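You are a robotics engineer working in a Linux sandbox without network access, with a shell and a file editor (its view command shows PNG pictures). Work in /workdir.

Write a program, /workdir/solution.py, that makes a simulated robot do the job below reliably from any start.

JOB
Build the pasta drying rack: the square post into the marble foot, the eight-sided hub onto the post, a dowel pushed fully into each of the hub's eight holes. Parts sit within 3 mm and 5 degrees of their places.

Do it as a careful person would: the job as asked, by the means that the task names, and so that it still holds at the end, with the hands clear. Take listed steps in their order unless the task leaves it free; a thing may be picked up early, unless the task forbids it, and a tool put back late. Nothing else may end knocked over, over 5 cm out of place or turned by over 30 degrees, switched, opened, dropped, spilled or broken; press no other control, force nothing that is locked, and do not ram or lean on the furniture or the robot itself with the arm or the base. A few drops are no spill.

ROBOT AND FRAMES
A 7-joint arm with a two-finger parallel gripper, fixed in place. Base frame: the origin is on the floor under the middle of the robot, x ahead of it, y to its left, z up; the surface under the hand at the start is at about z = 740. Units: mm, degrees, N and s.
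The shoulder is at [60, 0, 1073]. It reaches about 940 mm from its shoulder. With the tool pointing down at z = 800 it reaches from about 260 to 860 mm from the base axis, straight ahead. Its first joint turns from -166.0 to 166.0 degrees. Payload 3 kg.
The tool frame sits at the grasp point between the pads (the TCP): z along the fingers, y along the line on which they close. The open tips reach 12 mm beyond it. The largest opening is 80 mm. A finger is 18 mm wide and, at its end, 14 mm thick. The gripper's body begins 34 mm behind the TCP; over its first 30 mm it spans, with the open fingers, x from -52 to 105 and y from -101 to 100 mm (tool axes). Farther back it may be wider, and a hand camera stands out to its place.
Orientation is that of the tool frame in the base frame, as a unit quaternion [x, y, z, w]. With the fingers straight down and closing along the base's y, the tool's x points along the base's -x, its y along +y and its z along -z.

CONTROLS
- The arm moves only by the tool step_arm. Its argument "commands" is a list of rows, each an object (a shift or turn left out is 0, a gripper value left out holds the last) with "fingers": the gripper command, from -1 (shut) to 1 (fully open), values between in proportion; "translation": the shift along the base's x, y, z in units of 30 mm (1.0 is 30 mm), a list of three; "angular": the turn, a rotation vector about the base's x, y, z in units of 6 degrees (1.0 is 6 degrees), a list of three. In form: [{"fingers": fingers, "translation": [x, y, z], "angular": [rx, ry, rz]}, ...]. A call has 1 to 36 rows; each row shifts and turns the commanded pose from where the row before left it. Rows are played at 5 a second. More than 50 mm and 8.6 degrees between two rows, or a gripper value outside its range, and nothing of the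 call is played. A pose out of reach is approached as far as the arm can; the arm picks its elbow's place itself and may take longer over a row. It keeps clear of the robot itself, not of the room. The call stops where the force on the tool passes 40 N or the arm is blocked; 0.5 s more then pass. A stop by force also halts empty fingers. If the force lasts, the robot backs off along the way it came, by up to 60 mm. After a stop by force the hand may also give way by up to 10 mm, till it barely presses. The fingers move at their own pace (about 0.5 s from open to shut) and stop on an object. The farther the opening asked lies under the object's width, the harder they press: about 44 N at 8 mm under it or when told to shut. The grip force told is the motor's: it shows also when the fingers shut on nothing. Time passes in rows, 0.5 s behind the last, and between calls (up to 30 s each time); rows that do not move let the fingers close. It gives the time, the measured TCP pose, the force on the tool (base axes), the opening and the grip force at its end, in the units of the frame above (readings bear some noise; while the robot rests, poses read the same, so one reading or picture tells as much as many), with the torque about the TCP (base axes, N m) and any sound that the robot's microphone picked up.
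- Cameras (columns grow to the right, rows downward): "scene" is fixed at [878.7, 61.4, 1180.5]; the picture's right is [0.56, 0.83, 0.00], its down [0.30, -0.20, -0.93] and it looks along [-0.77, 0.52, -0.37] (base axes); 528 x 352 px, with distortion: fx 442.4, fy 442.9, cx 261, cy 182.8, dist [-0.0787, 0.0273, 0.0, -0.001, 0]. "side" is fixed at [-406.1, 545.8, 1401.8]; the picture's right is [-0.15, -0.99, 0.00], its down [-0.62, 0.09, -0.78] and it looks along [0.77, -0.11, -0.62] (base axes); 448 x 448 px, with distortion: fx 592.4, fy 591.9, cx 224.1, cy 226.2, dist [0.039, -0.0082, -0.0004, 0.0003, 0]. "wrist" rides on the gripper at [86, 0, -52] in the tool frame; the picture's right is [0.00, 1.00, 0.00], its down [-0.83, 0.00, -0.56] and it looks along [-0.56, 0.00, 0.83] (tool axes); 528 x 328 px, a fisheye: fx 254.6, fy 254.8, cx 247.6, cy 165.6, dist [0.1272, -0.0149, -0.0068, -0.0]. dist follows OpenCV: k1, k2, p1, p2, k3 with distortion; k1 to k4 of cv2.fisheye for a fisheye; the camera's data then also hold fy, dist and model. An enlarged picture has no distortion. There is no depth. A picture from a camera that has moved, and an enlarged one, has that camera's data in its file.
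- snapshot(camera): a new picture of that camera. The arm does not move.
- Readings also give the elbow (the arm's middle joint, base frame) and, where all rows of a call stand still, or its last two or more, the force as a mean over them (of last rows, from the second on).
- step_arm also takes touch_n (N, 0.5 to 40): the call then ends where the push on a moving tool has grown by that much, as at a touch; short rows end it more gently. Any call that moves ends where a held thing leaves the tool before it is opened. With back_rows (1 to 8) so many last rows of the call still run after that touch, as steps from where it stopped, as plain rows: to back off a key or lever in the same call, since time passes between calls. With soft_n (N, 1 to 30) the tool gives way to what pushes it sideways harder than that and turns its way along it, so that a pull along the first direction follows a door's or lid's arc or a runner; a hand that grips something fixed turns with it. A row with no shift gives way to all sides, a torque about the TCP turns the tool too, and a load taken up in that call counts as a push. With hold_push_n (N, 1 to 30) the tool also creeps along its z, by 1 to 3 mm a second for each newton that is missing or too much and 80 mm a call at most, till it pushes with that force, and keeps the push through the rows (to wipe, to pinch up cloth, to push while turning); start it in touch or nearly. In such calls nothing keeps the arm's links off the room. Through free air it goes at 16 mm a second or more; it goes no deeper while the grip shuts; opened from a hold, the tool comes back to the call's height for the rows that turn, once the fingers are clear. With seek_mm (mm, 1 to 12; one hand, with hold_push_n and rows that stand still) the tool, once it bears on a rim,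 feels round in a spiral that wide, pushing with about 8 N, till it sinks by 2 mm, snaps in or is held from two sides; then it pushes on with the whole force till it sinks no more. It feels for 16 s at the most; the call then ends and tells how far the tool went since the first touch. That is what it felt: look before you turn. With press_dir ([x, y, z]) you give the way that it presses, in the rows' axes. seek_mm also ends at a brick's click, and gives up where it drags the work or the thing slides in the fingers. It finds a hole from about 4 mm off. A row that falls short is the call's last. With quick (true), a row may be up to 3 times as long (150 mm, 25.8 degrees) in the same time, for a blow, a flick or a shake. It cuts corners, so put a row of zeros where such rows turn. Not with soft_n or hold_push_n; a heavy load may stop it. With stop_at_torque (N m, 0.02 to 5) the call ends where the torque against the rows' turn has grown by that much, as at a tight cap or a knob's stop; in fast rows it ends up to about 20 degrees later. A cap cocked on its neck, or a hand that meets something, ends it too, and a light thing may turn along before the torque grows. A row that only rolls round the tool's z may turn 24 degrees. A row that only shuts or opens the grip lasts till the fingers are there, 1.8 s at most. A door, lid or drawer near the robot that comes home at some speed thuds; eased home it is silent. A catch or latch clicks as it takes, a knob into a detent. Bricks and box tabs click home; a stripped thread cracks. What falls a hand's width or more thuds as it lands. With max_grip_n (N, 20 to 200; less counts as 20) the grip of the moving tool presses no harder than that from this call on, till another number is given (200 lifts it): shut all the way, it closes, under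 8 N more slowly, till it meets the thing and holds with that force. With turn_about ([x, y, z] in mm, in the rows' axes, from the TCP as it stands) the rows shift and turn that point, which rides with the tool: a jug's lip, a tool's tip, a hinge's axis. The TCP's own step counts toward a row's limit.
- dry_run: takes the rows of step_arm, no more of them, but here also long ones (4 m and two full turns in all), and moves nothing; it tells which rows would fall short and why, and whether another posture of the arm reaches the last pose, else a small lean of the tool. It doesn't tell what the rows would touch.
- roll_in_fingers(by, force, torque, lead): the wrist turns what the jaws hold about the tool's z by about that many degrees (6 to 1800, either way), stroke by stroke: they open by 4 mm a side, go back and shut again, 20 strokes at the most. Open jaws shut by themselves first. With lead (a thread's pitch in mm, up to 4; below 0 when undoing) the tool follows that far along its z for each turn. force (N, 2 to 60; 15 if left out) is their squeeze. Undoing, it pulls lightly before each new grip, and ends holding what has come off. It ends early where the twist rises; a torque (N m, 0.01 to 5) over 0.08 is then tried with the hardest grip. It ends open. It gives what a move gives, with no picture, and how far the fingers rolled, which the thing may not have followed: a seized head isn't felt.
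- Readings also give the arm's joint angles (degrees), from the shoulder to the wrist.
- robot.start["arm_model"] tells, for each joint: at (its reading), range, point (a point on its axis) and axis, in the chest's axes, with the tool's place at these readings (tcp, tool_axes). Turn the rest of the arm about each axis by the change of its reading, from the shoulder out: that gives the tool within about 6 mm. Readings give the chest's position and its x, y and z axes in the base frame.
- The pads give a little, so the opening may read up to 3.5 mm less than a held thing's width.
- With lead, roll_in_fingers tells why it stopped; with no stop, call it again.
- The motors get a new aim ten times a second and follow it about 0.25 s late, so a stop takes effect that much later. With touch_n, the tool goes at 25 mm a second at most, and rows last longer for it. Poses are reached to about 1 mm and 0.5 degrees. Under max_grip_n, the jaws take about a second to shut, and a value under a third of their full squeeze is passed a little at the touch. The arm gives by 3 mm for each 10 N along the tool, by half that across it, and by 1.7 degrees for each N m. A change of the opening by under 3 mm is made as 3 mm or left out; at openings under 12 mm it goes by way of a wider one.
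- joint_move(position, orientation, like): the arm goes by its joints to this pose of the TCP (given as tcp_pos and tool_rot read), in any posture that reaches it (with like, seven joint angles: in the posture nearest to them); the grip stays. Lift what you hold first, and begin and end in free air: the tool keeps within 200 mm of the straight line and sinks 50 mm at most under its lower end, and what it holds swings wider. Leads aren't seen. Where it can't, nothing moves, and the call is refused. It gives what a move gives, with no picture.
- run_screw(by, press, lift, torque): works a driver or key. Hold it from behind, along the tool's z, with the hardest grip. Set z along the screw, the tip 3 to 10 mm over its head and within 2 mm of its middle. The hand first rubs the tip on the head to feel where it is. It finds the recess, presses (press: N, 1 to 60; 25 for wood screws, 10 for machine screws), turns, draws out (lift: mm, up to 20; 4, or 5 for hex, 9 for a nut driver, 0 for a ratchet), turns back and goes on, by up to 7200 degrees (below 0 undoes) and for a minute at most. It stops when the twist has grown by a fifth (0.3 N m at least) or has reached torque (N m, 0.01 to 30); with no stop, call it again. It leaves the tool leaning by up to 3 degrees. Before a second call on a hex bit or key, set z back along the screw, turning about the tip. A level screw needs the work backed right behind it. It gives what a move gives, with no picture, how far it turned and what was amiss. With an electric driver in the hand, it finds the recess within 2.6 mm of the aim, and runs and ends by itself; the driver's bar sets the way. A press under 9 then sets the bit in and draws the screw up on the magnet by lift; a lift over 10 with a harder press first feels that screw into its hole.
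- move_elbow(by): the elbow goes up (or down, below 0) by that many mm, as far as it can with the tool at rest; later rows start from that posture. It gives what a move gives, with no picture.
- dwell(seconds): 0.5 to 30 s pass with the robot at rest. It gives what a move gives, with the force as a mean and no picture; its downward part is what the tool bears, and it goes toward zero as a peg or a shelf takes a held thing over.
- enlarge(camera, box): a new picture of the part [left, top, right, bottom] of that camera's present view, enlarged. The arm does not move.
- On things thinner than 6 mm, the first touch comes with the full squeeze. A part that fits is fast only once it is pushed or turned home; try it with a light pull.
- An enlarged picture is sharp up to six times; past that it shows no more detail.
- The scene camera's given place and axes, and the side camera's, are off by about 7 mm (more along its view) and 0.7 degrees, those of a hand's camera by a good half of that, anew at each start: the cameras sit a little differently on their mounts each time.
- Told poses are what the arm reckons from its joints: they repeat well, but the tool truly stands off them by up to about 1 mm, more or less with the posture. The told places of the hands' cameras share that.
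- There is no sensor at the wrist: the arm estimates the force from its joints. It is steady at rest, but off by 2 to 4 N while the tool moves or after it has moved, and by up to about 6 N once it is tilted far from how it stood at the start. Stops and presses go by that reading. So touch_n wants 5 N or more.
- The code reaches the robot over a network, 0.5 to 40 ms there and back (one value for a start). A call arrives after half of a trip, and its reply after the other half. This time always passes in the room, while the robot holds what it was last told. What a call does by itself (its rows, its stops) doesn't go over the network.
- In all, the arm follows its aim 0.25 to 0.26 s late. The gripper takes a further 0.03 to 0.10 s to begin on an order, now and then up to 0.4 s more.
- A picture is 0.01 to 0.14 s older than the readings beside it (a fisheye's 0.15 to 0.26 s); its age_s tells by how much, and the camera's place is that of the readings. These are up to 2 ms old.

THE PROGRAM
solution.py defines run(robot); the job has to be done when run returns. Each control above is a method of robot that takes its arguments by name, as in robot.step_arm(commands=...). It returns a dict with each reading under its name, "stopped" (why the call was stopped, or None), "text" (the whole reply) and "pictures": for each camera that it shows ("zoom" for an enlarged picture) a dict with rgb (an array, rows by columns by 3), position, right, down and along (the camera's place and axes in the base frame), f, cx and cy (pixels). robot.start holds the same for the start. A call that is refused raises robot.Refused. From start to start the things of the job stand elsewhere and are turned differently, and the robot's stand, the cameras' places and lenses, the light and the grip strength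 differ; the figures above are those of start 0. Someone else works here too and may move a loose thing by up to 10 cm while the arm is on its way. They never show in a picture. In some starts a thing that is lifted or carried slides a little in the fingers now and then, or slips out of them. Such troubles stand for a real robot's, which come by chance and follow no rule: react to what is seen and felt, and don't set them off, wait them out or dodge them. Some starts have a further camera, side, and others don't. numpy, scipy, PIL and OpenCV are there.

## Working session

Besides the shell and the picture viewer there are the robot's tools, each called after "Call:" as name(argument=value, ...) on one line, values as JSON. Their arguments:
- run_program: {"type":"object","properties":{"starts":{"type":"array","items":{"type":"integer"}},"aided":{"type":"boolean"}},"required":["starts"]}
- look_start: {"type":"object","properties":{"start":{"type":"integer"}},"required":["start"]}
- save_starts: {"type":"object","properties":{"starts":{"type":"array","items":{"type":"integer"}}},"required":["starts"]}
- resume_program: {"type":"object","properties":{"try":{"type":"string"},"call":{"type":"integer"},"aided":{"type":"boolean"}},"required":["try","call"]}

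Start 0 reads:
t: 0.0
tcp_pos: [219.3, 385.4, 1074.1]
tool_rot: [0.001, 1.0, -0.001, -0.001]
wrist_force: [0.0, 0.0, 0.0]
torque: [0.0, 0.0, 0.0]
opening: 80.0
grip_force: 0.0
joint angles: [67.2, -22.7, 0.3, 141.9, 0.2, 61.0, 67.4]
elbow: [42.0, -42.1, 1396.1]
chest position: [-0.2, -0.3, 1073.0]
chest axes: [[1.0, 0.0004, 0.0], [-0.0004, 1.0, 0.0], [0.0, 0.0, 1.0]]
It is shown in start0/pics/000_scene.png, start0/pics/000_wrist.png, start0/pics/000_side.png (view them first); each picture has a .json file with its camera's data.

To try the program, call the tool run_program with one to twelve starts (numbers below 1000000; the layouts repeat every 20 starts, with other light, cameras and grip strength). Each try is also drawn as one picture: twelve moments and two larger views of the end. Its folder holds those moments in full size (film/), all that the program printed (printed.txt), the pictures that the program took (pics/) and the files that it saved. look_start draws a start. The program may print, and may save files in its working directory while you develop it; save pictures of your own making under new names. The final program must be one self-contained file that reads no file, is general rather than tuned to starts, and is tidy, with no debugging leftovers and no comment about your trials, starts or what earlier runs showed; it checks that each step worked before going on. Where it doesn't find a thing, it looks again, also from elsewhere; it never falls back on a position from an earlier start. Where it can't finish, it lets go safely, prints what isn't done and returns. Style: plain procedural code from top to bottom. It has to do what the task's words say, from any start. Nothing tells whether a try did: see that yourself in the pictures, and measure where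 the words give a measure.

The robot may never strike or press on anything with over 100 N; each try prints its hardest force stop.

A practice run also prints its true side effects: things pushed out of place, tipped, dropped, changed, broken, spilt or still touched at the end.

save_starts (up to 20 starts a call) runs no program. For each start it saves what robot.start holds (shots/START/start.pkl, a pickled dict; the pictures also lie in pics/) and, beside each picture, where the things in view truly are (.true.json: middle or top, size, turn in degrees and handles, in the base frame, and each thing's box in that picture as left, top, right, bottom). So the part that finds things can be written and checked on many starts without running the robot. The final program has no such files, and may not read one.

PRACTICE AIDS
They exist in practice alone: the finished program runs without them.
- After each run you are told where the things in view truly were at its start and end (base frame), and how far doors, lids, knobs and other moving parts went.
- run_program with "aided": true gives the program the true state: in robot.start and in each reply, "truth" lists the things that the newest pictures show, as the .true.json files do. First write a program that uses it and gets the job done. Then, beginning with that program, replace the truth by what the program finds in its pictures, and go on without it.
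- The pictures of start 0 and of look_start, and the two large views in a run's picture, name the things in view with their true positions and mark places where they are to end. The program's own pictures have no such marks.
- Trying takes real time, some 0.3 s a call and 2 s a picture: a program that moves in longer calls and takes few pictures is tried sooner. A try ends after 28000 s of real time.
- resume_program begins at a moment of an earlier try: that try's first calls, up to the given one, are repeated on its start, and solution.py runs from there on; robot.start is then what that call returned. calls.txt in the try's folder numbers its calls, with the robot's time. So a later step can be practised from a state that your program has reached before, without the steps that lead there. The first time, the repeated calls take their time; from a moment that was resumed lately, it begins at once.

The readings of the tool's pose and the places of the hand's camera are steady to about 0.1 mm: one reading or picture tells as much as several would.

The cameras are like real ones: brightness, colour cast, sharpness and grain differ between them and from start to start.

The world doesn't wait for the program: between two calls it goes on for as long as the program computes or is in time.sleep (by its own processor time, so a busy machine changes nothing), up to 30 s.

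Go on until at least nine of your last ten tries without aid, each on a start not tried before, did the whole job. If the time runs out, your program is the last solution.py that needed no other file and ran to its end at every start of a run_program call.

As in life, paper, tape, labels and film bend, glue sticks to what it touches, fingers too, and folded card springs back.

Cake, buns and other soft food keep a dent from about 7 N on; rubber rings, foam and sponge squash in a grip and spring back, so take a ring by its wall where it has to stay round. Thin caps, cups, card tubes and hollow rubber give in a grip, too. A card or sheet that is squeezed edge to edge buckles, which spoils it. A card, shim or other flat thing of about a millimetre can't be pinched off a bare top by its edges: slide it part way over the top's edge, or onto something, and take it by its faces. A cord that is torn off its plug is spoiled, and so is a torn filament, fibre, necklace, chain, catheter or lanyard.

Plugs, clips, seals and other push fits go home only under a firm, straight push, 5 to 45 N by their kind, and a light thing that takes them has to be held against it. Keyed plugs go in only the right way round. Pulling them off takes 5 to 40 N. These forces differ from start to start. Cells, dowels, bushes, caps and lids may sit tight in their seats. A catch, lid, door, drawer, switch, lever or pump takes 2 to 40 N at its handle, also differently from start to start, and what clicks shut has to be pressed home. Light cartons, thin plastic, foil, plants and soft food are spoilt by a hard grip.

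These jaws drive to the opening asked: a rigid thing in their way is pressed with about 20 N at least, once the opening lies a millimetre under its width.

```bash
cd /workdir; ls -laR . | head -50; cat start0/pics/*.json; nproc; python3 --version
```

```text
.:
total 16
drwxr-xr-x  4 agent agent 4096 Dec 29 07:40 .
drwxr-xr-x 22 root  root  4096 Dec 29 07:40 ..
drwxr-xr-x  2 agent agent 4096 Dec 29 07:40 pics
drwxr-xr-x  3 agent agent 4096 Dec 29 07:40 start0

./pics:
total 8
drwxr-xr-x 2 agent agent 4096 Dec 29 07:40 .
drwxr-xr-x 4 agent agent 4096 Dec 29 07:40 ..

./start0:
total 12
drwxr-xr-x 3 agent agent 4096 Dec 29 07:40 .
drwxr-xr-x 4 agent agent 4096 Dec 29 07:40 ..
drwxr-xr-x 2 agent agent 4096 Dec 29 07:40 pics

./start0/pics:
total 912
drwxr-xr-x 2 agent agent   4096 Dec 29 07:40 .
drwxr-xr-x 3 agent agent   4096 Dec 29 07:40 ..
-rw-r--r-- 1 agent agent    268 Jan  1  1970 000_scene.json
-rw-r--r-- 1 agent agent 302395 Jan  1  1970 000_scene.png
-rw-r--r-- 1 agent agent    276 Jan  1  1970 000_side.json
-rw-r--r-- 1 agent agent 315851 Jan  1  1970 000_side.png
-rw-r--r-- 1 agent agent    268 Jan  1  1970 000_wrist.json
-rw-r--r-- 1 agent agent 287994 Jan  1  1970 000_wrist.png
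{"position": [878.7, 61.4, 1180.5], "right": [0.5551, 0.8318, 0.0], "down": [0.3048, -0.2034, -0.9305], "along": [-0.774, 0.5164, -0.3664], "f": 442.4, "cx": 261.0, "cy": 182.8, "fy": 442.9, "dist": [-0.0787, 0.0273, 0.0, -0.001, 0], "model": "radial", "age_s": 0.028}{"position": [-406.1, 545.8, 1401.8], "right": [-0.1451, -0.9894, 0.0], "down": [-0.6172, 0.0905, -0.7816], "along": [0.7733, -0.1134, -0.6238], "f": 592.4, "cx": 224.1, "cy": 226.2, "fy": 591.9, "dist": [0.039, -0.0082, -0.0004, 0.0003, 0], "model": "radial", "age_s": 0.051}{"position": [132.5, 385.3, 1126.2], "right": [0.0002, 1.0, -0.0012], "down": [0.8279, 0.0005, 0.5609], "along": [0.5609, -0.0012, -0.8279], "f": 254.6, "cx": 247.6, "cy": 165.6, "fy": 254.8, "dist": [0.1272, -0.0149, -0.0068, -0.0], "model": "fisheye", "age_s": 0.18}2
Python 3.13.15
```

View /workdir/start0/pics/000_scene.png

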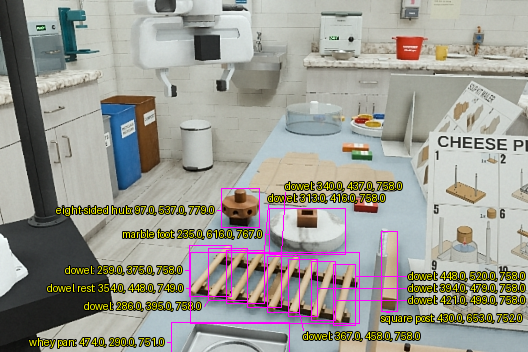

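View /workdir/start0/pics/000_wrist.png

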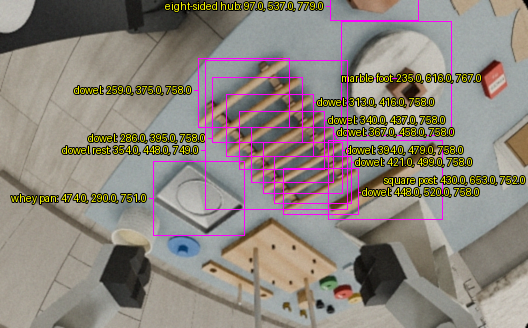

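View /workdir/start0/pics/000_side.png

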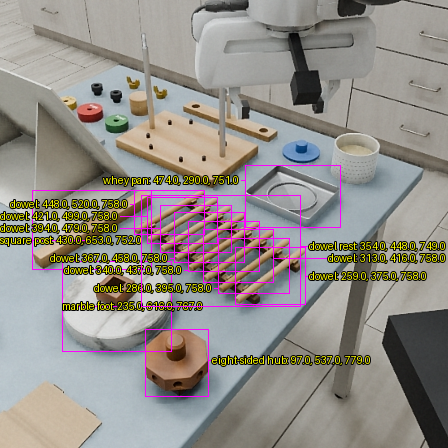

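Call:
save_starts(starts=[0,1,2,3,4,5,6,7,8,9,10,11,12,13,14,15,16,17,18,19])

```text
shots/0: start.pkl, pics/000_scene.true.json, pics/000_wrist.true.json, pics/000_side.true.json
shots/1: start.pkl, pics/000_scene.true.json, pics/000_wrist.true.json, pics/000_side.true.json
shots/2: start.pkl, pics/000_scene.true.json, pics/000_wrist.true.json, pics/000_side.true.json
shots/3: start.pkl, pics/000_scene.true.json, pics/000_wrist.true.json, pics/000_side.true.json
shots/4: start.pkl, pics/000_scene.true.json, pics/000_wrist.true.json, pics/000_side.true.json
shots/5: start.pkl, pics/000_scene.true.json, pics/000_wrist.true.json, pics/000_side.true.json
shots/6: start.pkl, pics/000_scene.true.json, pics/000_wrist.true.json, pics/000_side.true.json
shots/7: start.pkl, pics/000_scene.true.json, pics/000_wrist.true.json, pics/000_side.true.json
shots/8: start.pkl, pics/000_scene.true.json, pics/000_wrist.true.json, pics/000_side.true.json
shots/9: start.pkl, pics/000_scene.true.json, pics/000_wrist.true.json, pics/000_side.true.json
shots/10: start.pkl, pics/000_scene.true.json, pics/000_wrist.true.json, pics/000_side.true.json
shots/11: start.pkl, pics/000_scene.true.json, pics/000_wrist.true.json, pics/000_side.true.json
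shots/12: start.pkl, pics/000_scene.true.json, pics/000_wrist.true.json, pics/000_side.true.json
shots/13: start.pkl, pics/000_scene.true.json, pics/000_wrist.true.json, pics/000_side.true.json
shots/14: start.pkl, pics/000_scene.true.json, pics/000_wrist.true.json, pics/000_side.true.json
shots/15: start.pkl, pics/000_scene.true.json, pics/000_wrist.true.json, pics/000_side.true.json
shots/16: start.pkl, pics/000_scene.true.json, pics/000_wrist.true.json, pics/000_side.true.json
shots/17: start.pkl, pics/000_scene.true.json, pics/000_wrist.true.json, pics/000_side.true.json
shots/18: start.pkl, pics/000_scene.true.json, pics/000_wrist.true.json, pics/000_side.true.json
shots/19: start.pkl, pics/000_scene.true.json, pics/000_wrist.true.json, pics/000_side.true.json
```

Call:
look_start(start=1)

```text
t: 0.0
tcp_pos: [556.2, 40.9, 1046.2]
tool_rot: [0.0, 1.0, 0.0, 0.0]
wrist_force: [0.0, 0.0, 0.0]
torque: [0.0, 0.0, 0.0]
opening: 80.0
grip_force: 0.1
joint angles: [4.6, -6.8, 0.1, 130.4, 0.0, 56.5, 4.6]
elbow: [103.9, 4.0, 1397.1]
chest position: [0.0, 0.1, 1072.9]
chest axes: [[1.0, 0.0004, 0.0], [-0.0004, 1.0, 0.0], [0.0, 0.0, 1.0]]
pictures: runs/002_start1/pics/000_scene.png, runs/002_start1/pics/000_wrist.png, runs/002_start1/pics/000_side.png
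```

```bash
cd /workdir; ls -R shots/0 runs; cat shots/0/pics/000_scene.true.json; python3 -c "
import pickle
s=pickle.load(open('shots/0/start.pkl','rb'))
for k,v in s.items():
    if k=='pictures':
        for c,p in v.items(): print(c,{a:(b if a!='rgb' else b.shape) for a,b in p.items()})
    else: print(k,v)
"
```

```text
runs:
002_start1

runs/002_start1:
pics

runs/002_start1/pics:
000_scene.json
000_scene.png
000_side.json
000_side.png
000_wrist.json
000_wrist.png

shots/0:
pics
start.pkl

shots/0/pics:
000_scene.json
000_scene.png
000_scene.true.json
000_side.json
000_side.png
000_side.true.json
000_wrist.json
000_wrist.png
000_wrist.true.json
{"time_s": 0.0, "things": [{"name": "marble foot", "centre": [235.0, 616.0, 767.0], "size": [160.0, 160.0, 55.0], "yaw": -130.0, "tilt": 0, "foot_top_z": [740.0, 795.0], "box": [269, 208, 345, 254]}, {"name": "square post", "centre": [430.0, 653.0, 752.0], "size": [24.0, 24.0, 240.0], "yaw": -49.0, "tilt": 90, "foot_top_z": [740.0, 764.0], "box": [381, 231, 397, 311]}, {"name": "eight-sided hub", "centre": [97.0, 537.0, 779.0], "size": [80.0, 80.0, 78.0], "yaw": 43.0, "tilt": 0, "foot_top_z": [740.0, 818.0], "box": [221, 188, 259, 227]}, {"name": "dowel", "centre": [259.0, 375.0, 758.0], "size": [12.0, 12.0, 160.0], "yaw": 38.0, "tilt": 90, "foot_top_z": [751.0, 765.0], "box": [189, 245, 231, 296]}, {"name": "dowel", "centre": [286.0, 395.0, 758.0], "size": [12.0, 12.0, 160.0], "yaw": 38.0, "tilt": 90, "foot_top_z": [751.0, 765.0], "box": [208, 248, 247, 300]}, {"name": "dowel", "centre": [313.0, 416.0, 758.0], "size": [12.0, 12.0, 160.0], "yaw": 38.0, "tilt": 90, "foot_top_z": [751.0, 765.0], "box": [226, 250, 264, 303]}, {"name": "dowel", "centre": [340.0, 437.0, 758.0], "size": [12.0, 12.0, 160.0], "yaw": 38.0, "tilt":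 90, "foot_top_z": [751.0, 765.0], "box": [247, 253, 281, 307]}, {"name": "dowel", "centre": [367.0, 458.0, 758.0], "size": [12.0, 12.0, 160.0], "yaw": 38.0, "tilt": 90, "foot_top_z": [751.0, 765.0], "box": [267, 256, 299, 312]}, {"name": "dowel", "centre": [394.0, 479.0, 758.0], "size": [12.0, 12.0, 160.0], "yaw": 38.0, "tilt": 90, "foot_top_z": [751.0, 765.0], "box": [288, 259, 317, 316]}, {"name": "dowel", "centre": [421.0, 499.0, 758.0], "size": [12.0, 12.0, 160.0], "yaw": 38.0, "tilt": 90, "foot_top_z": [751.0, 765.0], "box": [311, 261, 335, 320]}, {"name": "dowel", "centre": [448.0, 520.0, 758.0], "size": [12.0, 12.0, 160.0], "yaw": 38.0, "tilt": 90, "foot_top_z": [751.0, 765.0], "box": [333, 264, 355, 325]}, {"name": "dowel rest", "centre": [354.0, 448.0, 749.0], "size": [112.0, 270.0, 19.0], "yaw": -52.0, "tilt": 0, "foot_top_z": [740.0, 759.0], "box": [190, 252, 359, 323]}, {"name": "whey pan", "centre": [474.0, 290.0, 751.0], "size": [140.0, 120.0, 22.0], "yaw": 45.0, "tilt": 0, "foot_top_z": [740.0, 762.0], "box": [171, 322, 289, 370]}]}stopped None
text t: 0.0
tcp_pos: [219.3, 385.4, 1074.1]
tool_rot: [0.001, 1.0, -0.001, -0.001]
wrist_force: [0.0, 0.0, 0.0]
torque: [0.0, 0.0, 0.0]
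opening: 80.0
grip_force: 0.0
joint angles: [67.2, -22.7, 0.3, 141.9, 0.2, 61.0, 67.4]
elbow: [42.0, -42.1, 1396.1]
chest position: [-0.2, -0.3, 1073.0]
chest axes: [[1.0, 0.0004, 0.0], [-0.0004, 1.0, 0.0], [0.0, 0.0, 1.0]]
t 0.0
tcp_pos [219.3, 385.4, 1074.1]
tool_rot [0.001, 1.0, -0.001, -0.001]
wrist_force [0.0, 0.0, 0.0]
torque [0.0, 0.0, 0.0]
opening 80.0
grip_force 0.0
joint angles [67.2, -22.7, 0.3, 141.9, 0.2, 61.0, 67.4]
elbow [42.0, -42.1, 1396.1]
chest position [-0.2, -0.3, 1073.0]
chest axes [[1.0, 0.0004, 0.0], [-0.0004, 1.0, 0.0], [0.0, 0.0, 1.0]]
scene {'position': array([ 878.7,   61.4, 1180.5]), 'right': array([0.5551, 0.8318, 0.    ]), 'down': array([ 0.3048, -0.2034, -0.9305]), 'along': array([-0.774 ,  0.5164, -0.3664]), 'f': 442.4, 'cx': 261.0, 'cy': 182.8, 'fy': 442.9, 'dist': array([-0.0787,  0.0273,  0.    , -0.001 ,  0.    ]), 'model': 'radial', 'age_s': 0.028, 'rgb': (352, 528, 3)}
wrist {'position': array([ 132.5,  385.3, 1126.2]), 'right': array([ 2.0e-04,  1.0e+00, -1.2e-03]), 'down': array([8.279e-01, 5.000e-04, 5.609e-01]), 'along': array([ 0.5609, -0.0012, -0.8279]), 'f': 254.6, 'cx': 247.6, 'cy': 165.6, 'fy': 254.8, 'dist': array([ 0.1272, -0.0149, -0.0068, -0.    ]), 'model': 'fisheye', 'age_s': 0.18, 'rgb': (328, 528, 3)}
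side {'position': array([-406.1,  545.8, 1401.8]), 'right': array([-0.1451, -0.9894,  0.    ]), 'down': array([-0.6172,  0.0905, -0.7816]), 'along': array([ 0.7733, -0.1134, -0.6238]), 'f': 592.4, 'cx': 224.1, 'cy': 226.2, 'fy': 591.9, 'dist': array([ 0.039 , -0.0082, -0.0004,  0.0003,  0.    ]), 'model': 'radial', 'age_s': 0.051, 'rgb': (448, 448, 3)}
arm_model {'at': [67.18, -22.74, 0.29, 141.88, 0.19, 60.99, 67.45], 'range': [[-164.0, 164.0], [-99.0, 99.0], [-164.0, 164.0], [6.0, 174.0], [-164.0, 164.0], [-33.0, 179.0], [-209.0, 119.0]], 'point': [[60.0, 0.0, 0.0], [60.0, 0.0, 0.0], [12.6, -112.6, 291.4], [41.7, -42.3, 323.3], [186.0, 304.4, 208.4], [186.0, 304.4, 208.4], [219.7, 385.5, 101.2]], 'axis': [[0.0, 0.0, 1.0], [-0.9217, 0.3878, 0.0], [-0.1499, -0.3564, 0.9222], [-0.9235, 0.3836, -0.0019], [0.3359, 0.8063, -0.4869], [-0.9229, 0.3851, 0.0009], [-0.0017, -0.0016, -1.0]], 'slides': [False, False, False, False, False, False, False], 'tcp': [219.5, 385.3, 1.2], 'tool_axes': [[-1.0, 0.0016, 0.0017], [0.0016, 1.0, -0.0016], [-0.0017, -0.0016, -1.0]]}
```

View /workdir/runs/002_start1/pics/000_scene.png

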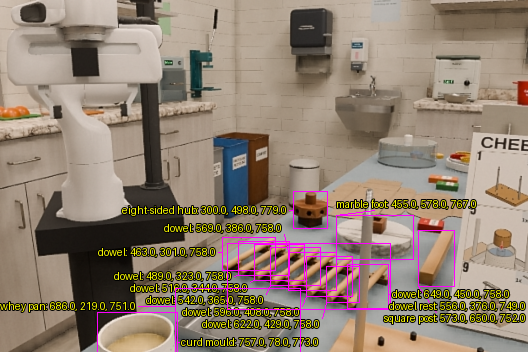

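```bash
cd /workdir; cat > tab.py <<'E'
import json,pickle,glob,numpy as np
for i in range(20):
    s=pickle.load(open(f'shots/{i}/start.pkl','rb'))
    th={}
    print('=====',i,s['tcp_pos'],s['tool_rot'],list(s['pictures']), s['chest position'],s['joint angles'])
    seen=set()
    for c in s['pictures']:
        for t in json.load(open(f'shots/{i}/pics/000_{c}.true.json'))['things']:
            k=(t['name'],tuple(t['centre']))
            if k in seen: continue
            seen.add(k)
            th.setdefault(t['name'],[]).append(t)
    for n,l in th.items():
        if n=='dowel':
            l.sort(key=lambda t:t['centre']); print('  ',n,len(l),l[0]['centre'],l[-1]['centre'],l[0]['size'],[t['yaw'] for t in l])
        else:
            for t in l: print('  ',n,t['centre'],t['size'],t['yaw'],t['tilt'],'r=%.0f'%np.hypot(t['centre'][0]-60,t['centre'][1]),{k:v for k,v in t.items() if k not in('name','centre','size','yaw','tilt','box','foot_top_z')})
E
python3 tab.py
```

```text
===== 0 [219.3, 385.4, 1074.1] [0.001, 1.0, -0.001, -0.001] ['scene', 'wrist', 'side'] [-0.2, -0.3, 1073.0] [67.2, -22.7, 0.3, 141.9, 0.2, 61.0, 67.4]
   marble foot [235.0, 616.0, 767.0] [160.0, 160.0, 55.0] -130.0 0 r=640 {}
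   square post [430.0, 653.0, 752.0] [24.0, 24.0, 240.0] -49.0 90 r=751 {}
   eight-sided hub [97.0, 537.0, 779.0] [80.0, 80.0, 78.0] 43.0 0 r=538 {}
   dowel 8 [259.0, 375.0, 758.0] [448.0, 520.0, 758.0] [12.0, 12.0, 160.0] [38.0, 38.0, 38.0, 38.0, 38.0, 38.0, 38.0, 38.0]
   dowel rest [354.0, 448.0, 749.0] [112.0, 270.0, 19.0] -52.0 0 r=536 {}
   whey pan [474.0, 290.0, 751.0] [140.0, 120.0, 22.0] 45.0 0 r=505 {}
===== 1 [556.2, 40.9, 1046.2] [0.0, 1.0, 0.0, 0.0] ['scene', 'wrist', 'side'] [0.0, 0.1, 1072.9] [4.6, -6.8, 0.1, 130.4, 0.0, 56.5, 4.6]
   marble foot [455.0, 578.0, 767.0] [160.0, 160.0, 55.0] -48.0 0 r=700 {}
   square post [573.0, 650.0, 752.0] [24.0, 24.0, 240.0] -47.0 90 r=828 {}
   eight-sided hub [300.0, 498.0, 779.0] [80.0, 80.0, 78.0] -73.0 0 r=553 {}
   dowel 8 [463.0, 301.0, 758.0] [649.0, 450.0, 758.0] [12.0, 12.0, 160.0] [39.0, 39.0, 39.0, 39.0, 39.0, 39.0, 39.0, 39.0]
   curd mould [757.0, 78.0, 773.0] [86.0, 86.0, 66.0] 45.0 0 r=701 {}
   whey pan [686.0, 219.0, 751.0] [140.0, 120.0, 22.0] 45.0 0 r=663 {}
   follower disc [841.0, 163.0, 754.0] [78.0, 78.0, 28.0] 45.0 0 r=798 {}
   dowel rest [556.0, 376.0, 749.0] [112.0, 270.0, 19.0] -51.0 0 r=622 {}
===== 2 [372.4, 417.6, 1000.9] [0.0, 1.0, 0.0, 0.0] ['scene', 'wrist', 'side'] [-0.3, 0.1, 1073.0] [53.0, 0.4, 0.2, 129.1, 0.0, 50.5, 53.2]
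   marble foot [277.0, 652.0, 767.0] [160.0, 160.0, 55.0] 37.0 0 r=687 {}
   square post [382.0, 741.0, 752.0] [24.0, 24.0, 240.0] -46.0 90 r=808 {}
   eight-sided hub [103.0, 591.0, 779.0] [80.0, 80.0, 78.0] 20.0 0 r=593 {}
   dowel 8 [287.0, 365.0, 758.0] [455.0, 533.0, 758.0] [12.0, 12.0, 160.0] [45.0, 45.0, 45.0, 45.0, 45.0, 45.0, 45.0, 45.0]
   dowel rest [371.0, 450.0, 749.0] [112.0, 270.0, 19.0] -45.0 0 r=547 {}
   whey pan [509.0, 325.0, 751.0] [140.0, 120.0, 22.0] 45.0 0 r=554 {}
   curd mould [580.0, 184.0, 773.0] [86.0, 86.0, 66.0] 45.0 0 r=552 {}
   follower disc [665.0, 269.0, 754.0] [78.0, 78.0, 28.0] 45.0 0 r=662 {}
   press base [711.0, 506.0, 856.0] [260.0, 160.0, 233.0] 45.0 0 r=825 {}
===== 3 [412.3, 181.4, 1082.0] [0.0, 1.0, 0.0, -0.001] ['scene', 'wrist', 'side'] [-0.3, -0.2, 1073.2] [27.3, -27.1, -0.1, 144.4, 0.0, 62.7, 27.3]
   marble foot [260.0, 627.0, 767.0] [160.0, 160.0, 55.0] -54.0 0 r=658 {}
   square post [423.0, 700.0, 752.0] [24.0, 24.0, 240.0] -38.0 90 r=789 {}
   eight-sided hub [214.0, 458.0, 779.0] [80.0, 80.0, 78.0] 139.0 0 r=483 {}
   dowel 8 [314.0, 346.0, 758.0] [475.0, 522.0, 758.0] [12.0, 12.0, 160.0] [48.0, 48.0, 48.0, 48.0, 48.0, 48.0, 48.0, 48.0]
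   whey pan [544.0, 290.0, 751.0] [140.0, 120.0, 22.0] 45.0 0 r=564 {}
   curd mould [615.0, 149.0, 773.0] [86.0, 86.0, 66.0] 45.0 0 r=575 {}
   dowel rest [395.0, 435.0, 749.0] [112.0, 270.0, 19.0] -42.0 0 r=549 {}
   follower disc [700.0, 234.0, 754.0] [78.0, 78.0, 28.0] 45.0 0 r=681 {}
===== 4 [190.1, 341.5, 1067.4] [0.0, 1.0, 0.0, 0.0] ['scene', 'wrist', 'side'] [-0.0, -0.2, 1073.1] [68.8, -32.4, 0.4, 150.8, 0.2, 61.6, 68.9]
   marble foot [303.0, 599.0, 767.0] [160.0, 160.0, 55.0] -31.0 0 r=646 {}
   square post [501.0, 587.0, 752.0] [24.0, 24.0, 240.0] -40.0 90 r=734 {}
   eight-sided hub [252.0, 417.0, 779.0] [80.0, 80.0, 78.0] -48.0 0 r=459 {}
   dowel 8 [370.0, 290.0, 758.0] [538.0, 459.0, 758.0] [12.0, 12.0, 160.0] [45.0, 45.0, 45.0, 45.0, 45.0, 45.0, 45.0, 45.0]
   dowel rest [455.0, 375.0, 749.0] [112.0, 270.0, 19.0] -45.0 0 r=545 {}
===== 5 [434.8, 214.9, 1023.5] [-0.001, 1.0, 0.0, 0.0] ['scene', 'wrist', 'side'] [0.2, -0.1, 1073.1] [28.5, -16.5, 1.3, 144.1, 0.4, 52.4, 29.4]
   marble foot [269.0, 630.0, 767.0] [160.0, 160.0, 55.0] -46.0 0 r=664 {}
   square post [410.0, 722.0, 752.0] [24.0, 24.0, 240.0] -43.0 90 r=802 {}
   eight-sided hub [247.0, 443.0, 779.0] [80.0, 80.0, 78.0] 138.0 0 r=481 {}
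   dowel 8 [371.0, 337.0, 758.0] [526.0, 517.0, 758.0] [12.0, 12.0, 160.0] [49.0, 49.0, 49.0, 49.0, 49.0, 49.0, 49.0, 49.0]
   whey pan [544.0, 290.0, 751.0] [140.0, 120.0, 22.0] 45.0 0 r=564 {}
   curd mould [615.0, 149.0, 773.0] [86.0, 86.0, 66.0] 45.0 0 r=575 {}
   dowel rest [449.0, 427.0, 749.0] [112.0, 270.0, 19.0] -41.0 0 r=578 {}
   follower disc [700.0, 234.0, 754.0] [78.0, 78.0, 28.0] 45.0 0 r=681 {}
===== 6 [417.8, 321.6, 1053.0] [0.001, 1.0, -0.001, 0.0] ['scene', 'wrist', 'side'] [-0.2, -0.1, 1073.0] [41.9, -10.1, 0.1, 132.8, 0.0, 57.3, 42.0]
   marble foot [370.0, 541.0, 767.0] [160.0, 160.0, 55.0] -50.0 0 r=624 {}
   square post [541.0, 615.0, 752.0] [24.0, 24.0, 240.0] -50.0 90 r=781 {}
   eight-sided hub [217.0, 461.0, 779.0] [80.0, 80.0, 78.0] -98.0 0 r=487 {}
   dowel 8 [394.0, 262.0, 758.0] [556.0, 436.0, 758.0] [12.0, 12.0, 160.0] [47.0, 47.0, 47.0, 47.0, 47.0, 47.0, 47.0, 47.0]
   dowel rest [475.0, 349.0, 749.0] [112.0, 270.0, 19.0] -43.0 0 r=542 {}
   whey pan [615.0, 219.0, 751.0] [140.0, 120.0, 22.0] 45.0 0 r=597 {}
===== 7 [478.2, 82.2, 1000.8] [0.0, 1.0, 0.0, 0.0] ['scene', 'wrist', 'side'] [0.0, 0.0, 1072.9] [11.0, -15.5, 0.1, 146.8, 0.0, 48.7, 11.1]
   marble foot [319.0, 624.0, 767.0] [160.0, 160.0, 55.0] -51.0 0 r=676 {}
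   square post [479.0, 655.0, 752.0] [24.0, 24.0, 240.0] -47.0 90 r=778 {}
   eight-sided hub [207.0, 510.0, 779.0] [80.0, 80.0, 78.0] -52.0 0 r=531 {}
   dowel 8 [312.0, 362.0, 758.0] [502.0, 505.0, 758.0] [12.0, 12.0, 160.0] [37.0, 37.0, 37.0, 37.0, 37.0, 37.0, 37.0, 37.0]
   curd mould [615.0, 148.0, 773.0] [86.0, 86.0, 66.0] 45.0 0 r=574 {}
   whey pan [544.0, 290.0, 751.0] [140.0, 120.0, 22.0] 45.0 0 r=564 {}
   follower disc [700.0, 233.0, 754.0] [78.0, 78.0, 28.0] 45.0 0 r=681 {}
   dowel rest [408.0, 434.0, 749.0] [112.0, 270.0, 19.0] -53.0 0 r=556 {}
===== 8 [17.5, 426.1, 1016.7] [0.0, 1.0, 0.0, 0.0] ['scene', 'wrist', 'side'] [0.0, -0.2, 1073.1] [55.3, -21.4, 39.7, 144.8, 16.9, 53.2, 82.7]
   marble foot [324.0, 492.0, 767.0] [160.0, 160.0, 55.0] -38.0 0 r=558 {}
   square post [473.0, 523.0, 752.0] [24.0, 24.0, 240.0] -38.0 90 r=666 {}
   eight-sided hub [152.0, 403.0, 779.0] [80.0, 80.0, 78.0] 20.0 0 r=413 {}
   dowel 8 [350.0, 213.0, 758.0] [523.0, 376.0, 758.0] [12.0, 12.0, 160.0] [43.0, 43.0, 43.0, 43.0, 43.0, 43.0, 43.0, 43.0]Traceback (most recent call last):
  File "/workdir/tab.py", line 17, in <module>
    for t in l: print('  ',n,t['centre'],t['size'],t['yaw'],t['tilt'],'r=%.0f'%np.hypot(t['centre'][0]-60,t['centre'][1]),{k:v for k,v in t.items() if k not in('name','centre','size','yaw','tilt','box','foot_top_z')})
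                                         ~^^^^^^^^
KeyError: 'size'
```

```bash
cd /workdir; mkdir -p tmp; python3 -c "
import pickle,numpy as np,cv2
for cam in ['scene','wrist','side']:
  for part in range(2):
    ims=[]
    for i in range(part*10,part*10+10):
        s=pickle.load(open(f'shots/{i}/start.pkl','rb'))
        im=s['pictures'][cam]['rgb'].copy()
        cv2.putText(im,str(i),(5,25),0,0.9,(255,0,0),2)
        ims.append(im)
    print(cam,[im.shape for im in ims])
    H=max(i.shape[0] for i in ims);W=max(i.shape[1] for i in ims)
    M=np.zeros((H*4,W*3,3),np.uint8)
    for k,im in enumerate(ims): M[k//3*H:k//3*H+im.shape[0],k%3*W:k%3*W+im.shape[1]]=im
    cv2.imwrite(f'tmp/m_{cam}{part}.png',M[...,::-1])
"
```

```text
scene [(352, 528, 3), (352, 528, 3), (352, 528, 3), (352, 528, 3), (352, 528, 3), (352, 528, 3), (352, 528, 3), (352, 528, 3), (352, 528, 3), (352, 528, 3)]
scene [(352, 528, 3), (352, 528, 3), (352, 528, 3), (352, 528, 3), (352, 528, 3), (352, 528, 3), (352, 528, 3), (352, 528, 3), (352, 528, 3), (352, 528, 3)]
wrist [(328, 528, 3), (328, 528, 3), (328, 528, 3), (328, 528, 3), (328, 528, 3), (328, 528, 3), (328, 528, 3), (328, 528, 3), (328, 528, 3), (328, 528, 3)]
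wrist [(328, 528, 3), (328, 528, 3), (328, 528, 3), (328, 528, 3), (328, 528, 3), (328, 528, 3), (328, 528, 3), (328, 528, 3), (328, 528, 3), (328, 528, 3)]
side [(448, 448, 3), (448, 448, 3), (448, 448, 3), (448, 448, 3), (448, 448, 3), (448, 448, 3), (448, 448, 3), (448, 448, 3), (448, 448, 3), (448, 448, 3)]
side [(448, 448, 3), (448, 448, 3), (448, 448, 3), (448, 448, 3), (448, 448, 3), (448, 448, 3), (448, 448, 3), (448, 448, 3), (448, 448, 3), (448, 448, 3)]
```

```bash
cd /workdir; sed -i "s/t\['size'\],t\['yaw'\],t\['tilt'\],'r/t.get('size'),t.get('yaw'),t.get('tilt'),'r/" tab.py; python3 tab.py | sed -n '/== 8/,$p' | grep -v -E "curd|follower|whey"
```

```text
===== 8 [17.5, 426.1, 1016.7] [0.0, 1.0, 0.0, 0.0] ['scene', 'wrist', 'side'] [0.0, -0.2, 1073.1] [55.3, -21.4, 39.7, 144.8, 16.9, 53.2, 82.7]
   marble foot [324.0, 492.0, 767.0] [160.0, 160.0, 55.0] -38.0 0 r=558 {}
   square post [473.0, 523.0, 752.0] [24.0, 24.0, 240.0] -38.0 90 r=666 {}
   eight-sided hub [152.0, 403.0, 779.0] [80.0, 80.0, 78.0] 20.0 0 r=413 {}
   dowel 8 [350.0, 213.0, 758.0] [523.0, 376.0, 758.0] [12.0, 12.0, 160.0] [43.0, 43.0, 43.0, 43.0, 43.0, 43.0, 43.0, 43.0]
   brown mailer right front ear [20.0, 542.0, 741.0] None None None r=543 {'handles': [[38.0, 530.0, 741.0]], 'moves': 'turns', 'axis': [-0.71, -0.71, 0.0], 'pivot': [0.0, 559.0, 741.0], 'now': -0.0, 'shut_open': [90.0, 0.0]}
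   brown mailer right inner wall [131.0, 554.0, 741.0] None None None r=559 {'handles': [[146.0, 539.0, 741.0]], 'moves': 'turns', 'axis': [-0.71, -0.71, 0.0], 'pivot': [111.0, 574.0, 741.0], 'now': 0.0, 'shut_open': [90.0, 0.0]}
   brown mailer right wall top [109.0, 576.0, 741.0] None None None r=578 {'moves': 'turns', 'axis': [-0.71, -0.71, 0.0], 'pivot': [106.0, 579.0, 741.0], 'now': 0.0, 'shut_open': [90.0, 0.0]}
   brown mailer right outer wall [86.0, 599.0, 741.0] None None None r=600 {'moves': 'turns', 'axis': [-0.71, -0.71, 0.0], 'pivot': [65.0, 620.0, 741.0], 'now': -0.0, 'shut_open': [90.0, 0.0]}
   brown mailer front wall [-66.0, 627.0, 741.0] None None None r=640 {'moves': 'turns', 'axis': [-0.71, 0.71, 0.0], 'pivot': [-46.0, 647.0, 741.0], 'now': 0.0, 'shut_open': [90.0, 0.0]}
===== 9 [331.4, 451.3, 1063.4] [0.0, 1.0, 0.0, 0.0] ['scene', 'wrist', 'side'] [-0.1, -0.0, 1072.9] [58.6, -3.1, 0.3, 123.4, 0.0, 59.7, 59.0]
   marble foot [380.0, 639.0, 767.0] [160.0, 160.0, 55.0] -45.0 0 r=715 {}
   square post [531.0, 705.0, 752.0] [24.0, 24.0, 240.0] -42.0 90 r=848 {}
   eight-sided hub [215.0, 576.0, 779.0] [80.0, 80.0, 78.0] -58.0 0 r=596 {}
   dowel 8 [389.0, 377.0, 758.0] [546.0, 555.0, 758.0] [12.0, 12.0, 160.0] [49.0, 49.0, 49.0, 49.0, 49.0, 49.0, 49.0, 49.0]
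   dowel rest [468.0, 467.0, 749.0] [112.0, 270.0, 19.0] -41.0 0 r=620 {}
   brown mailer right inner wall [202.0, 695.0, 741.0] None None None r=709 {'handles': [[217.0, 680.0, 741.0]], 'moves': 'turns', 'axis': [-0.71, -0.71, 0.0], 'pivot': [182.0, 715.0, 741.0], 'now': 0.0, 'shut_open': [90.0, 0.0]}
   brown mailer right wall top [180.0, 717.0, 741.0] None None None r=727 {'moves': 'turns', 'axis': [-0.71, -0.71, 0.0], 'pivot': [177.0, 720.0, 741.0], 'now': 0.0, 'shut_open': [90.0, 0.0]}
===== 10 [235.6, 388.0, 1093.6] [-0.001, 1.0, 0.0, 0.001] ['scene', 'wrist', 'side'] [-0.0, -0.0, 1073.1] [64.8, -22.2, 0.7, 138.5, 0.3, 63.7, 65.3]
   marble foot [309.0, 564.0, 767.0] [160.0, 160.0, 55.0] -47.0 0 r=617 {}
   square post [427.0, 646.0, 752.0] [24.0, 24.0, 240.0] -49.0 90 r=743 {}
   eight-sided hub [195.0, 451.0, 779.0] [80.0, 80.0, 78.0] 118.0 0 r=471 {}
   dowel 8 [303.0, 306.0, 758.0] [486.0, 458.0, 758.0] [12.0, 12.0, 160.0] [40.0, 40.0, 40.0, 40.0, 40.0, 40.0, 40.0, 40.0]
   dowel rest [395.0, 383.0, 749.0] [112.0, 270.0, 19.0] -50.0 0 r=509 {}
   brown mailer right inner wall [131.0, 624.0, 741.0] None None None r=628 {'handles': [[146.0, 610.0, 741.0]], 'moves': 'turns', 'axis': [-0.71, -0.71, 0.0], 'pivot': [111.0, 645.0, 741.0], 'now': 0.0, 'shut_open': [90.0, 0.0]}
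===== 11 [438.5, 207.6, 994.6] [0.0, 1.0, 0.0, 0.001] ['scene', 'wrist', 'side'] [-0.2, -0.1, 1073.0] [28.2, -13.9, 0.6, 146.3, 0.1, 47.5, 28.6]
   marble foot [186.0, 573.0, 767.0] [160.0, 160.0, 55.0] -40.0 0 r=587 {}
   square post [350.0, 670.0, 752.0] [24.0, 24.0, 240.0] -44.0 90 r=730 {}
   eight-sided hub [98.0, 441.0, 779.0] [80.0, 80.0, 78.0] 61.0 0 r=443 {}
   dowel 8 [263.0, 304.0, 758.0] [423.0, 480.0, 758.0] [12.0, 12.0, 160.0] [48.0, 48.0, 48.0, 48.0, 48.0, 48.0, 48.0, 48.0]
   dowel rest [343.0, 393.0, 749.0] [112.0, 270.0, 19.0] -42.0 0 r=484 {}
   press base [640.0, 435.0, 856.0] [260.0, 160.0, 233.0] 45.0 0 r=725 {}
===== 12 [274.9, 486.6, 1053.6] [0.0, 1.0, 0.0, 0.0] ['scene', 'wrist', 'side'] [-0.0, -0.0, 1073.0] [64.5, -1.6, 1.6, 123.1, 0.1, 58.5, 66.1]
   marble foot [261.0, 665.0, 767.0] [160.0, 160.0, 55.0] -153.0 0 r=695 {}
   square post [373.0, 750.0, 752.0] [24.0, 24.0, 240.0] -36.0 90 r=813 {}
   eight-sided hub [179.0, 508.0, 779.0] [80.0, 80.0, 78.0] 120.0 0 r=522 {}
   dowel 8 [278.0, 393.0, 758.0] [469.0, 535.0, 758.0] [12.0, 12.0, 160.0] [37.0, 37.0, 37.0, 37.0, 37.0, 37.0, 37.0, 37.0]
   dowel rest [374.0, 464.0, 749.0] [112.0, 270.0, 19.0] -53.0 0 r=560 {}
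   brown mailer right inner wall [96.0, 730.0, 741.0] None None None r=731 {'handles': [[111.0, 716.0, 741.0]], 'moves': 'turns', 'axis': [-0.71, -0.71, 0.0], 'pivot': [76.0, 751.0, 741.0], 'now': 0.0, 'shut_open': [90.0, 0.0]}
===== 13 [435.0, 215.3, 1086.0] [0.0, 1.0, 0.0, 0.0] ['scene', 'wrist', 'side'] [-0.1, -0.1, 1072.9] [28.6, -20.7, 1.2, 138.3, 0.5, 62.3, 29.4]
   marble foot [388.0, 641.0, 767.0] [160.0, 160.0, 55.0] 50.0 0 r=720 {}
   square post [515.0, 712.0, 752.0] [24.0, 24.0, 240.0] -41.0 90 r=845 {}
   eight-sided hub [225.0, 543.0, 779.0] [80.0, 80.0, 78.0] -14.0 0 r=568 {}
   dowel 8 [384.0, 356.0, 758.0] [568.0, 507.0, 758.0] [12.0, 12.0, 160.0] [39.0, 39.0, 39.0, 39.0, 39.0, 39.0, 39.0, 39.0]
   dowel rest [476.0, 432.0, 749.0] [112.0, 270.0, 19.0] -51.0 0 r=600 {}
===== 14 [184.6, 526.3, 987.5] [-0.001, 1.0, 0.0, 0.0] ['scene', 'wrist', 'side'] [-0.2, -0.0, 1073.0] [76.2, 4.6, 0.4, 126.0, 0.0, 49.4, 76.6]
   marble foot [306.0, 636.0, 767.0] [160.0, 160.0, 55.0] -50.0 0 r=682 {}
   square post [464.0, 683.0, 752.0] [24.0, 24.0, 240.0] -36.0 90 r=794 {}
   eight-sided hub [204.0, 517.0, 779.0] [80.0, 80.0, 78.0] -161.0 0 r=537 {}
   dowel 8 [366.0, 346.0, 758.0] [508.0, 537.0, 758.0] [12.0, 12.0, 160.0] [53.0, 53.0, 53.0, 53.0, 53.0, 53.0, 53.0, 53.0]
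   brown mailer right inner wall [131.0, 695.0, 741.0] None None None r=699 {'handles': [[146.0, 680.0, 741.0]], 'moves': 'turns', 'axis': [-0.71, -0.71, 0.0], 'pivot': [111.0, 715.0, 741.0], 'now': 0.0, 'shut_open': [90.0, 0.0]}
   brown mailer right wall top [109.0, 717.0, 741.0] None None None r=719 {'moves': 'turns', 'axis': [-0.71, -0.71, 0.0], 'pivot': [106.0, 720.0, 741.0], 'now': 0.0, 'shut_open': [90.0, 0.0]}
   brown mailer right front ear [20.0, 684.0, 741.0] None None None r=685 {'handles': [[38.0, 672.0, 741.0]], 'moves': 'turns', 'axis': [-0.71, -0.71, 0.0], 'pivot': [0.0, 701.0, 741.0], 'now': -0.0, 'shut_open': [90.0, 0.0]}
   brown mailer right outer wall [86.0, 740.0, 741.0] None None None r=740 {'moves': 'turns', 'axis': [-0.71, -0.71, 0.0], 'pivot': [65.0, 761.0, 741.0], 'now': -0.0, 'shut_open': [90.0, 0.0]}
   dowel rest [438.0, 442.0, 749.0] [112.0, 270.0, 19.0] -37.0 0 r=582 {}
===== 15 [498.2, 190.0, 1081.2] [0.001, 1.0, 0.0, 0.0] ['scene', 'wrist', 'side'] [-0.1, -0.1, 1072.9] [23.4, -12.4, 0.0, 130.9, 0.0, 61.4, 23.5]
   marble foot [340.0, 675.0, 767.0] [160.0, 160.0, 55.0] -125.0 0 r=731 {}
   square post [465.0, 764.0, 752.0] [24.0, 24.0, 240.0] -45.0 90 r=865 {}
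   eight-sided hub [222.0, 557.0, 779.0] [80.0, 80.0, 78.0] -50.0 0 r=580 {}
   dowel 8 [384.0, 392.0, 758.0] [553.0, 560.0, 758.0] [12.0, 12.0, 160.0] [45.0, 45.0, 45.0, 45.0, 45.0, 45.0, 45.0, 45.0]
   dowel rest [469.0, 476.0, 749.0] [112.0, 270.0, 19.0] -45.0 0 r=628 {}
===== 16 [386.6, 293.3, 1094.3] [0.0, 1.0, 0.0, 0.0] ['scene', 'wrist', 'side'] [0.1, -0.0, 1073.0] [41.0, -19.9, 0.9, 136.3, 0.3, 63.6, 41.7]
   marble foot [259.0, 593.0, 767.0] [160.0, 160.0, 55.0] -115.0 0 r=625 {}
   square post [436.0, 639.0, 752.0] [24.0, 24.0, 240.0] -45.0 90 r=741 {}
   eight-sided hub [167.0, 439.0, 779.0] [80.0, 80.0, 78.0] 128.0 0 r=452 {}
   dowel 8 [315.0, 287.0, 758.0] [458.0, 477.0, 758.0] [12.0, 12.0, 160.0] [53.0, 53.0, 53.0, 53.0, 53.0, 53.0, 53.0, 53.0]
   dowel rest [387.0, 383.0, 749.0] [112.0, 270.0, 19.0] -37.0 0 r=504 {}
===== 17 [479.2, 76.1, 1083.8] [0.0, 1.0, 0.0, 0.0] ['scene', 'wrist', 'side'] [-0.1, 0.1, 1073.0] [9.3, -21.7, 0.9, 139.5, 0.4, 62.1, 10.0]
   marble foot [320.0, 555.0, 767.0] [160.0, 160.0, 55.0] -51.0 0 r=613 {}
   square post [491.0, 653.0, 752.0] [24.0, 24.0, 240.0] -53.0 90 r=782 {}
   eight-sided hub [163.0, 501.0, 779.0] [80.0, 80.0, 78.0] 135.0 0 r=511 {}
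   dowel 8 [388.0, 329.0, 758.0] [565.0, 488.0, 758.0] [12.0, 12.0, 160.0] [42.0, 42.0, 42.0, 42.0, 42.0, 42.0, 42.0, 42.0]
===== 18 [-59.2, 485.3, 1039.7] [-0.001, 1.0, 0.001, 0.0] ['scene', 'wrist', 'side'] [-0.0, -0.1, 1072.9] [32.3, -17.4, 68.5, 130.0, 19.1, 58.0, 89.4]
   marble foot [353.0, 679.0, 767.0] [160.0, 160.0, 55.0] -50.0 0 r=740 {}
   square post [487.0, 716.0, 752.0] [24.0, 24.0, 240.0] -41.0 90 r=834 {}
   eight-sided hub [278.0, 511.0, 779.0] [80.0, 80.0, 78.0] -154.0 0 r=556 {}
   dowel 8 [386.0, 392.0, 758.0] [529.0, 582.0, 758.0] [12.0, 12.0, 160.0] [53.0, 53.0, 53.0, 53.0, 53.0, 53.0, 53.0, 53.0]
   brown mailer right front ear [55.0, 719.0, 741.0] None None None r=719 {'handles': [[73.0, 707.0, 741.0]], 'moves': 'turns', 'axis': [-0.71, -0.71, 0.0], 'pivot': [36.0, 736.0, 741.0], 'now': -0.0, 'shut_open': [90.0, 0.0]}
   brown mailer front wall [-31.0, 804.0, 741.0] None None None r=809 {'moves': 'turns', 'axis': [-0.71, 0.71, 0.0], 'pivot': [-11.0, 824.0, 741.0], 'now': 0.0, 'shut_open': [90.0, 0.0]}
   brown mailer right inner wall [167.0, 730.0, 741.0] None None None r=738 {'handles': [[181.0, 716.0, 741.0]], 'moves': 'turns', 'axis': [-0.71, -0.71, 0.0], 'pivot': [146.0, 751.0, 741.0], 'now': 0.0, 'shut_open': [90.0, 0.0]}
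   brown mailer right wall top [144.0, 753.0, 741.0] None None None r=758 {'moves': 'turns', 'axis': [-0.71, -0.71, 0.0], 'pivot': [142.0, 755.0, 741.0], 'now': 0.0, 'shut_open': [90.0, 0.0]}
===== 19 [13.7, 464.4, 1087.0] [0.0, 1.0, 0.0, 0.0] ['scene', 'wrist', 'side'] [0.0, -0.1, 1073.2] [48.2, -20.6, 43.9, 131.8, 15.7, 64.2, 83.2]
   marble foot [413.0, 609.0, 767.0] [160.0, 160.0, 55.0] 132.0 0 r=704 {}
   square post [579.0, 642.0, 752.0] [24.0, 24.0, 240.0] -40.0 90 r=826 {}
   eight-sided hub [310.0, 465.0, 779.0] [80.0, 80.0, 78.0] -130.0 0 r=528 {}
   dowel 8 [408.0, 332.0, 758.0] [586.0, 491.0, 758.0] [12.0, 12.0, 160.0] [42.0, 42.0, 42.0, 42.0, 42.0, 42.0, 42.0, 42.0]
   brown mailer right front ear [126.0, 648.0, 741.0] None None None r=651 {'handles': [[144.0, 636.0, 741.0]], 'moves': 'turns', 'axis': [-0.71, -0.71, 0.0], 'pivot': [107.0, 665.0, 741.0], 'now': -0.0, 'shut_open': [90.0, 0.0]}
   brown mailer front wall [40.0, 733.0, 741.0] None None None r=733 {'moves': 'turns', 'axis': [-0.71, 0.71, 0.0], 'pivot': [60.0, 753.0, 741.0], 'now': 0.0, 'shut_open': [90.0, 0.0]}
```

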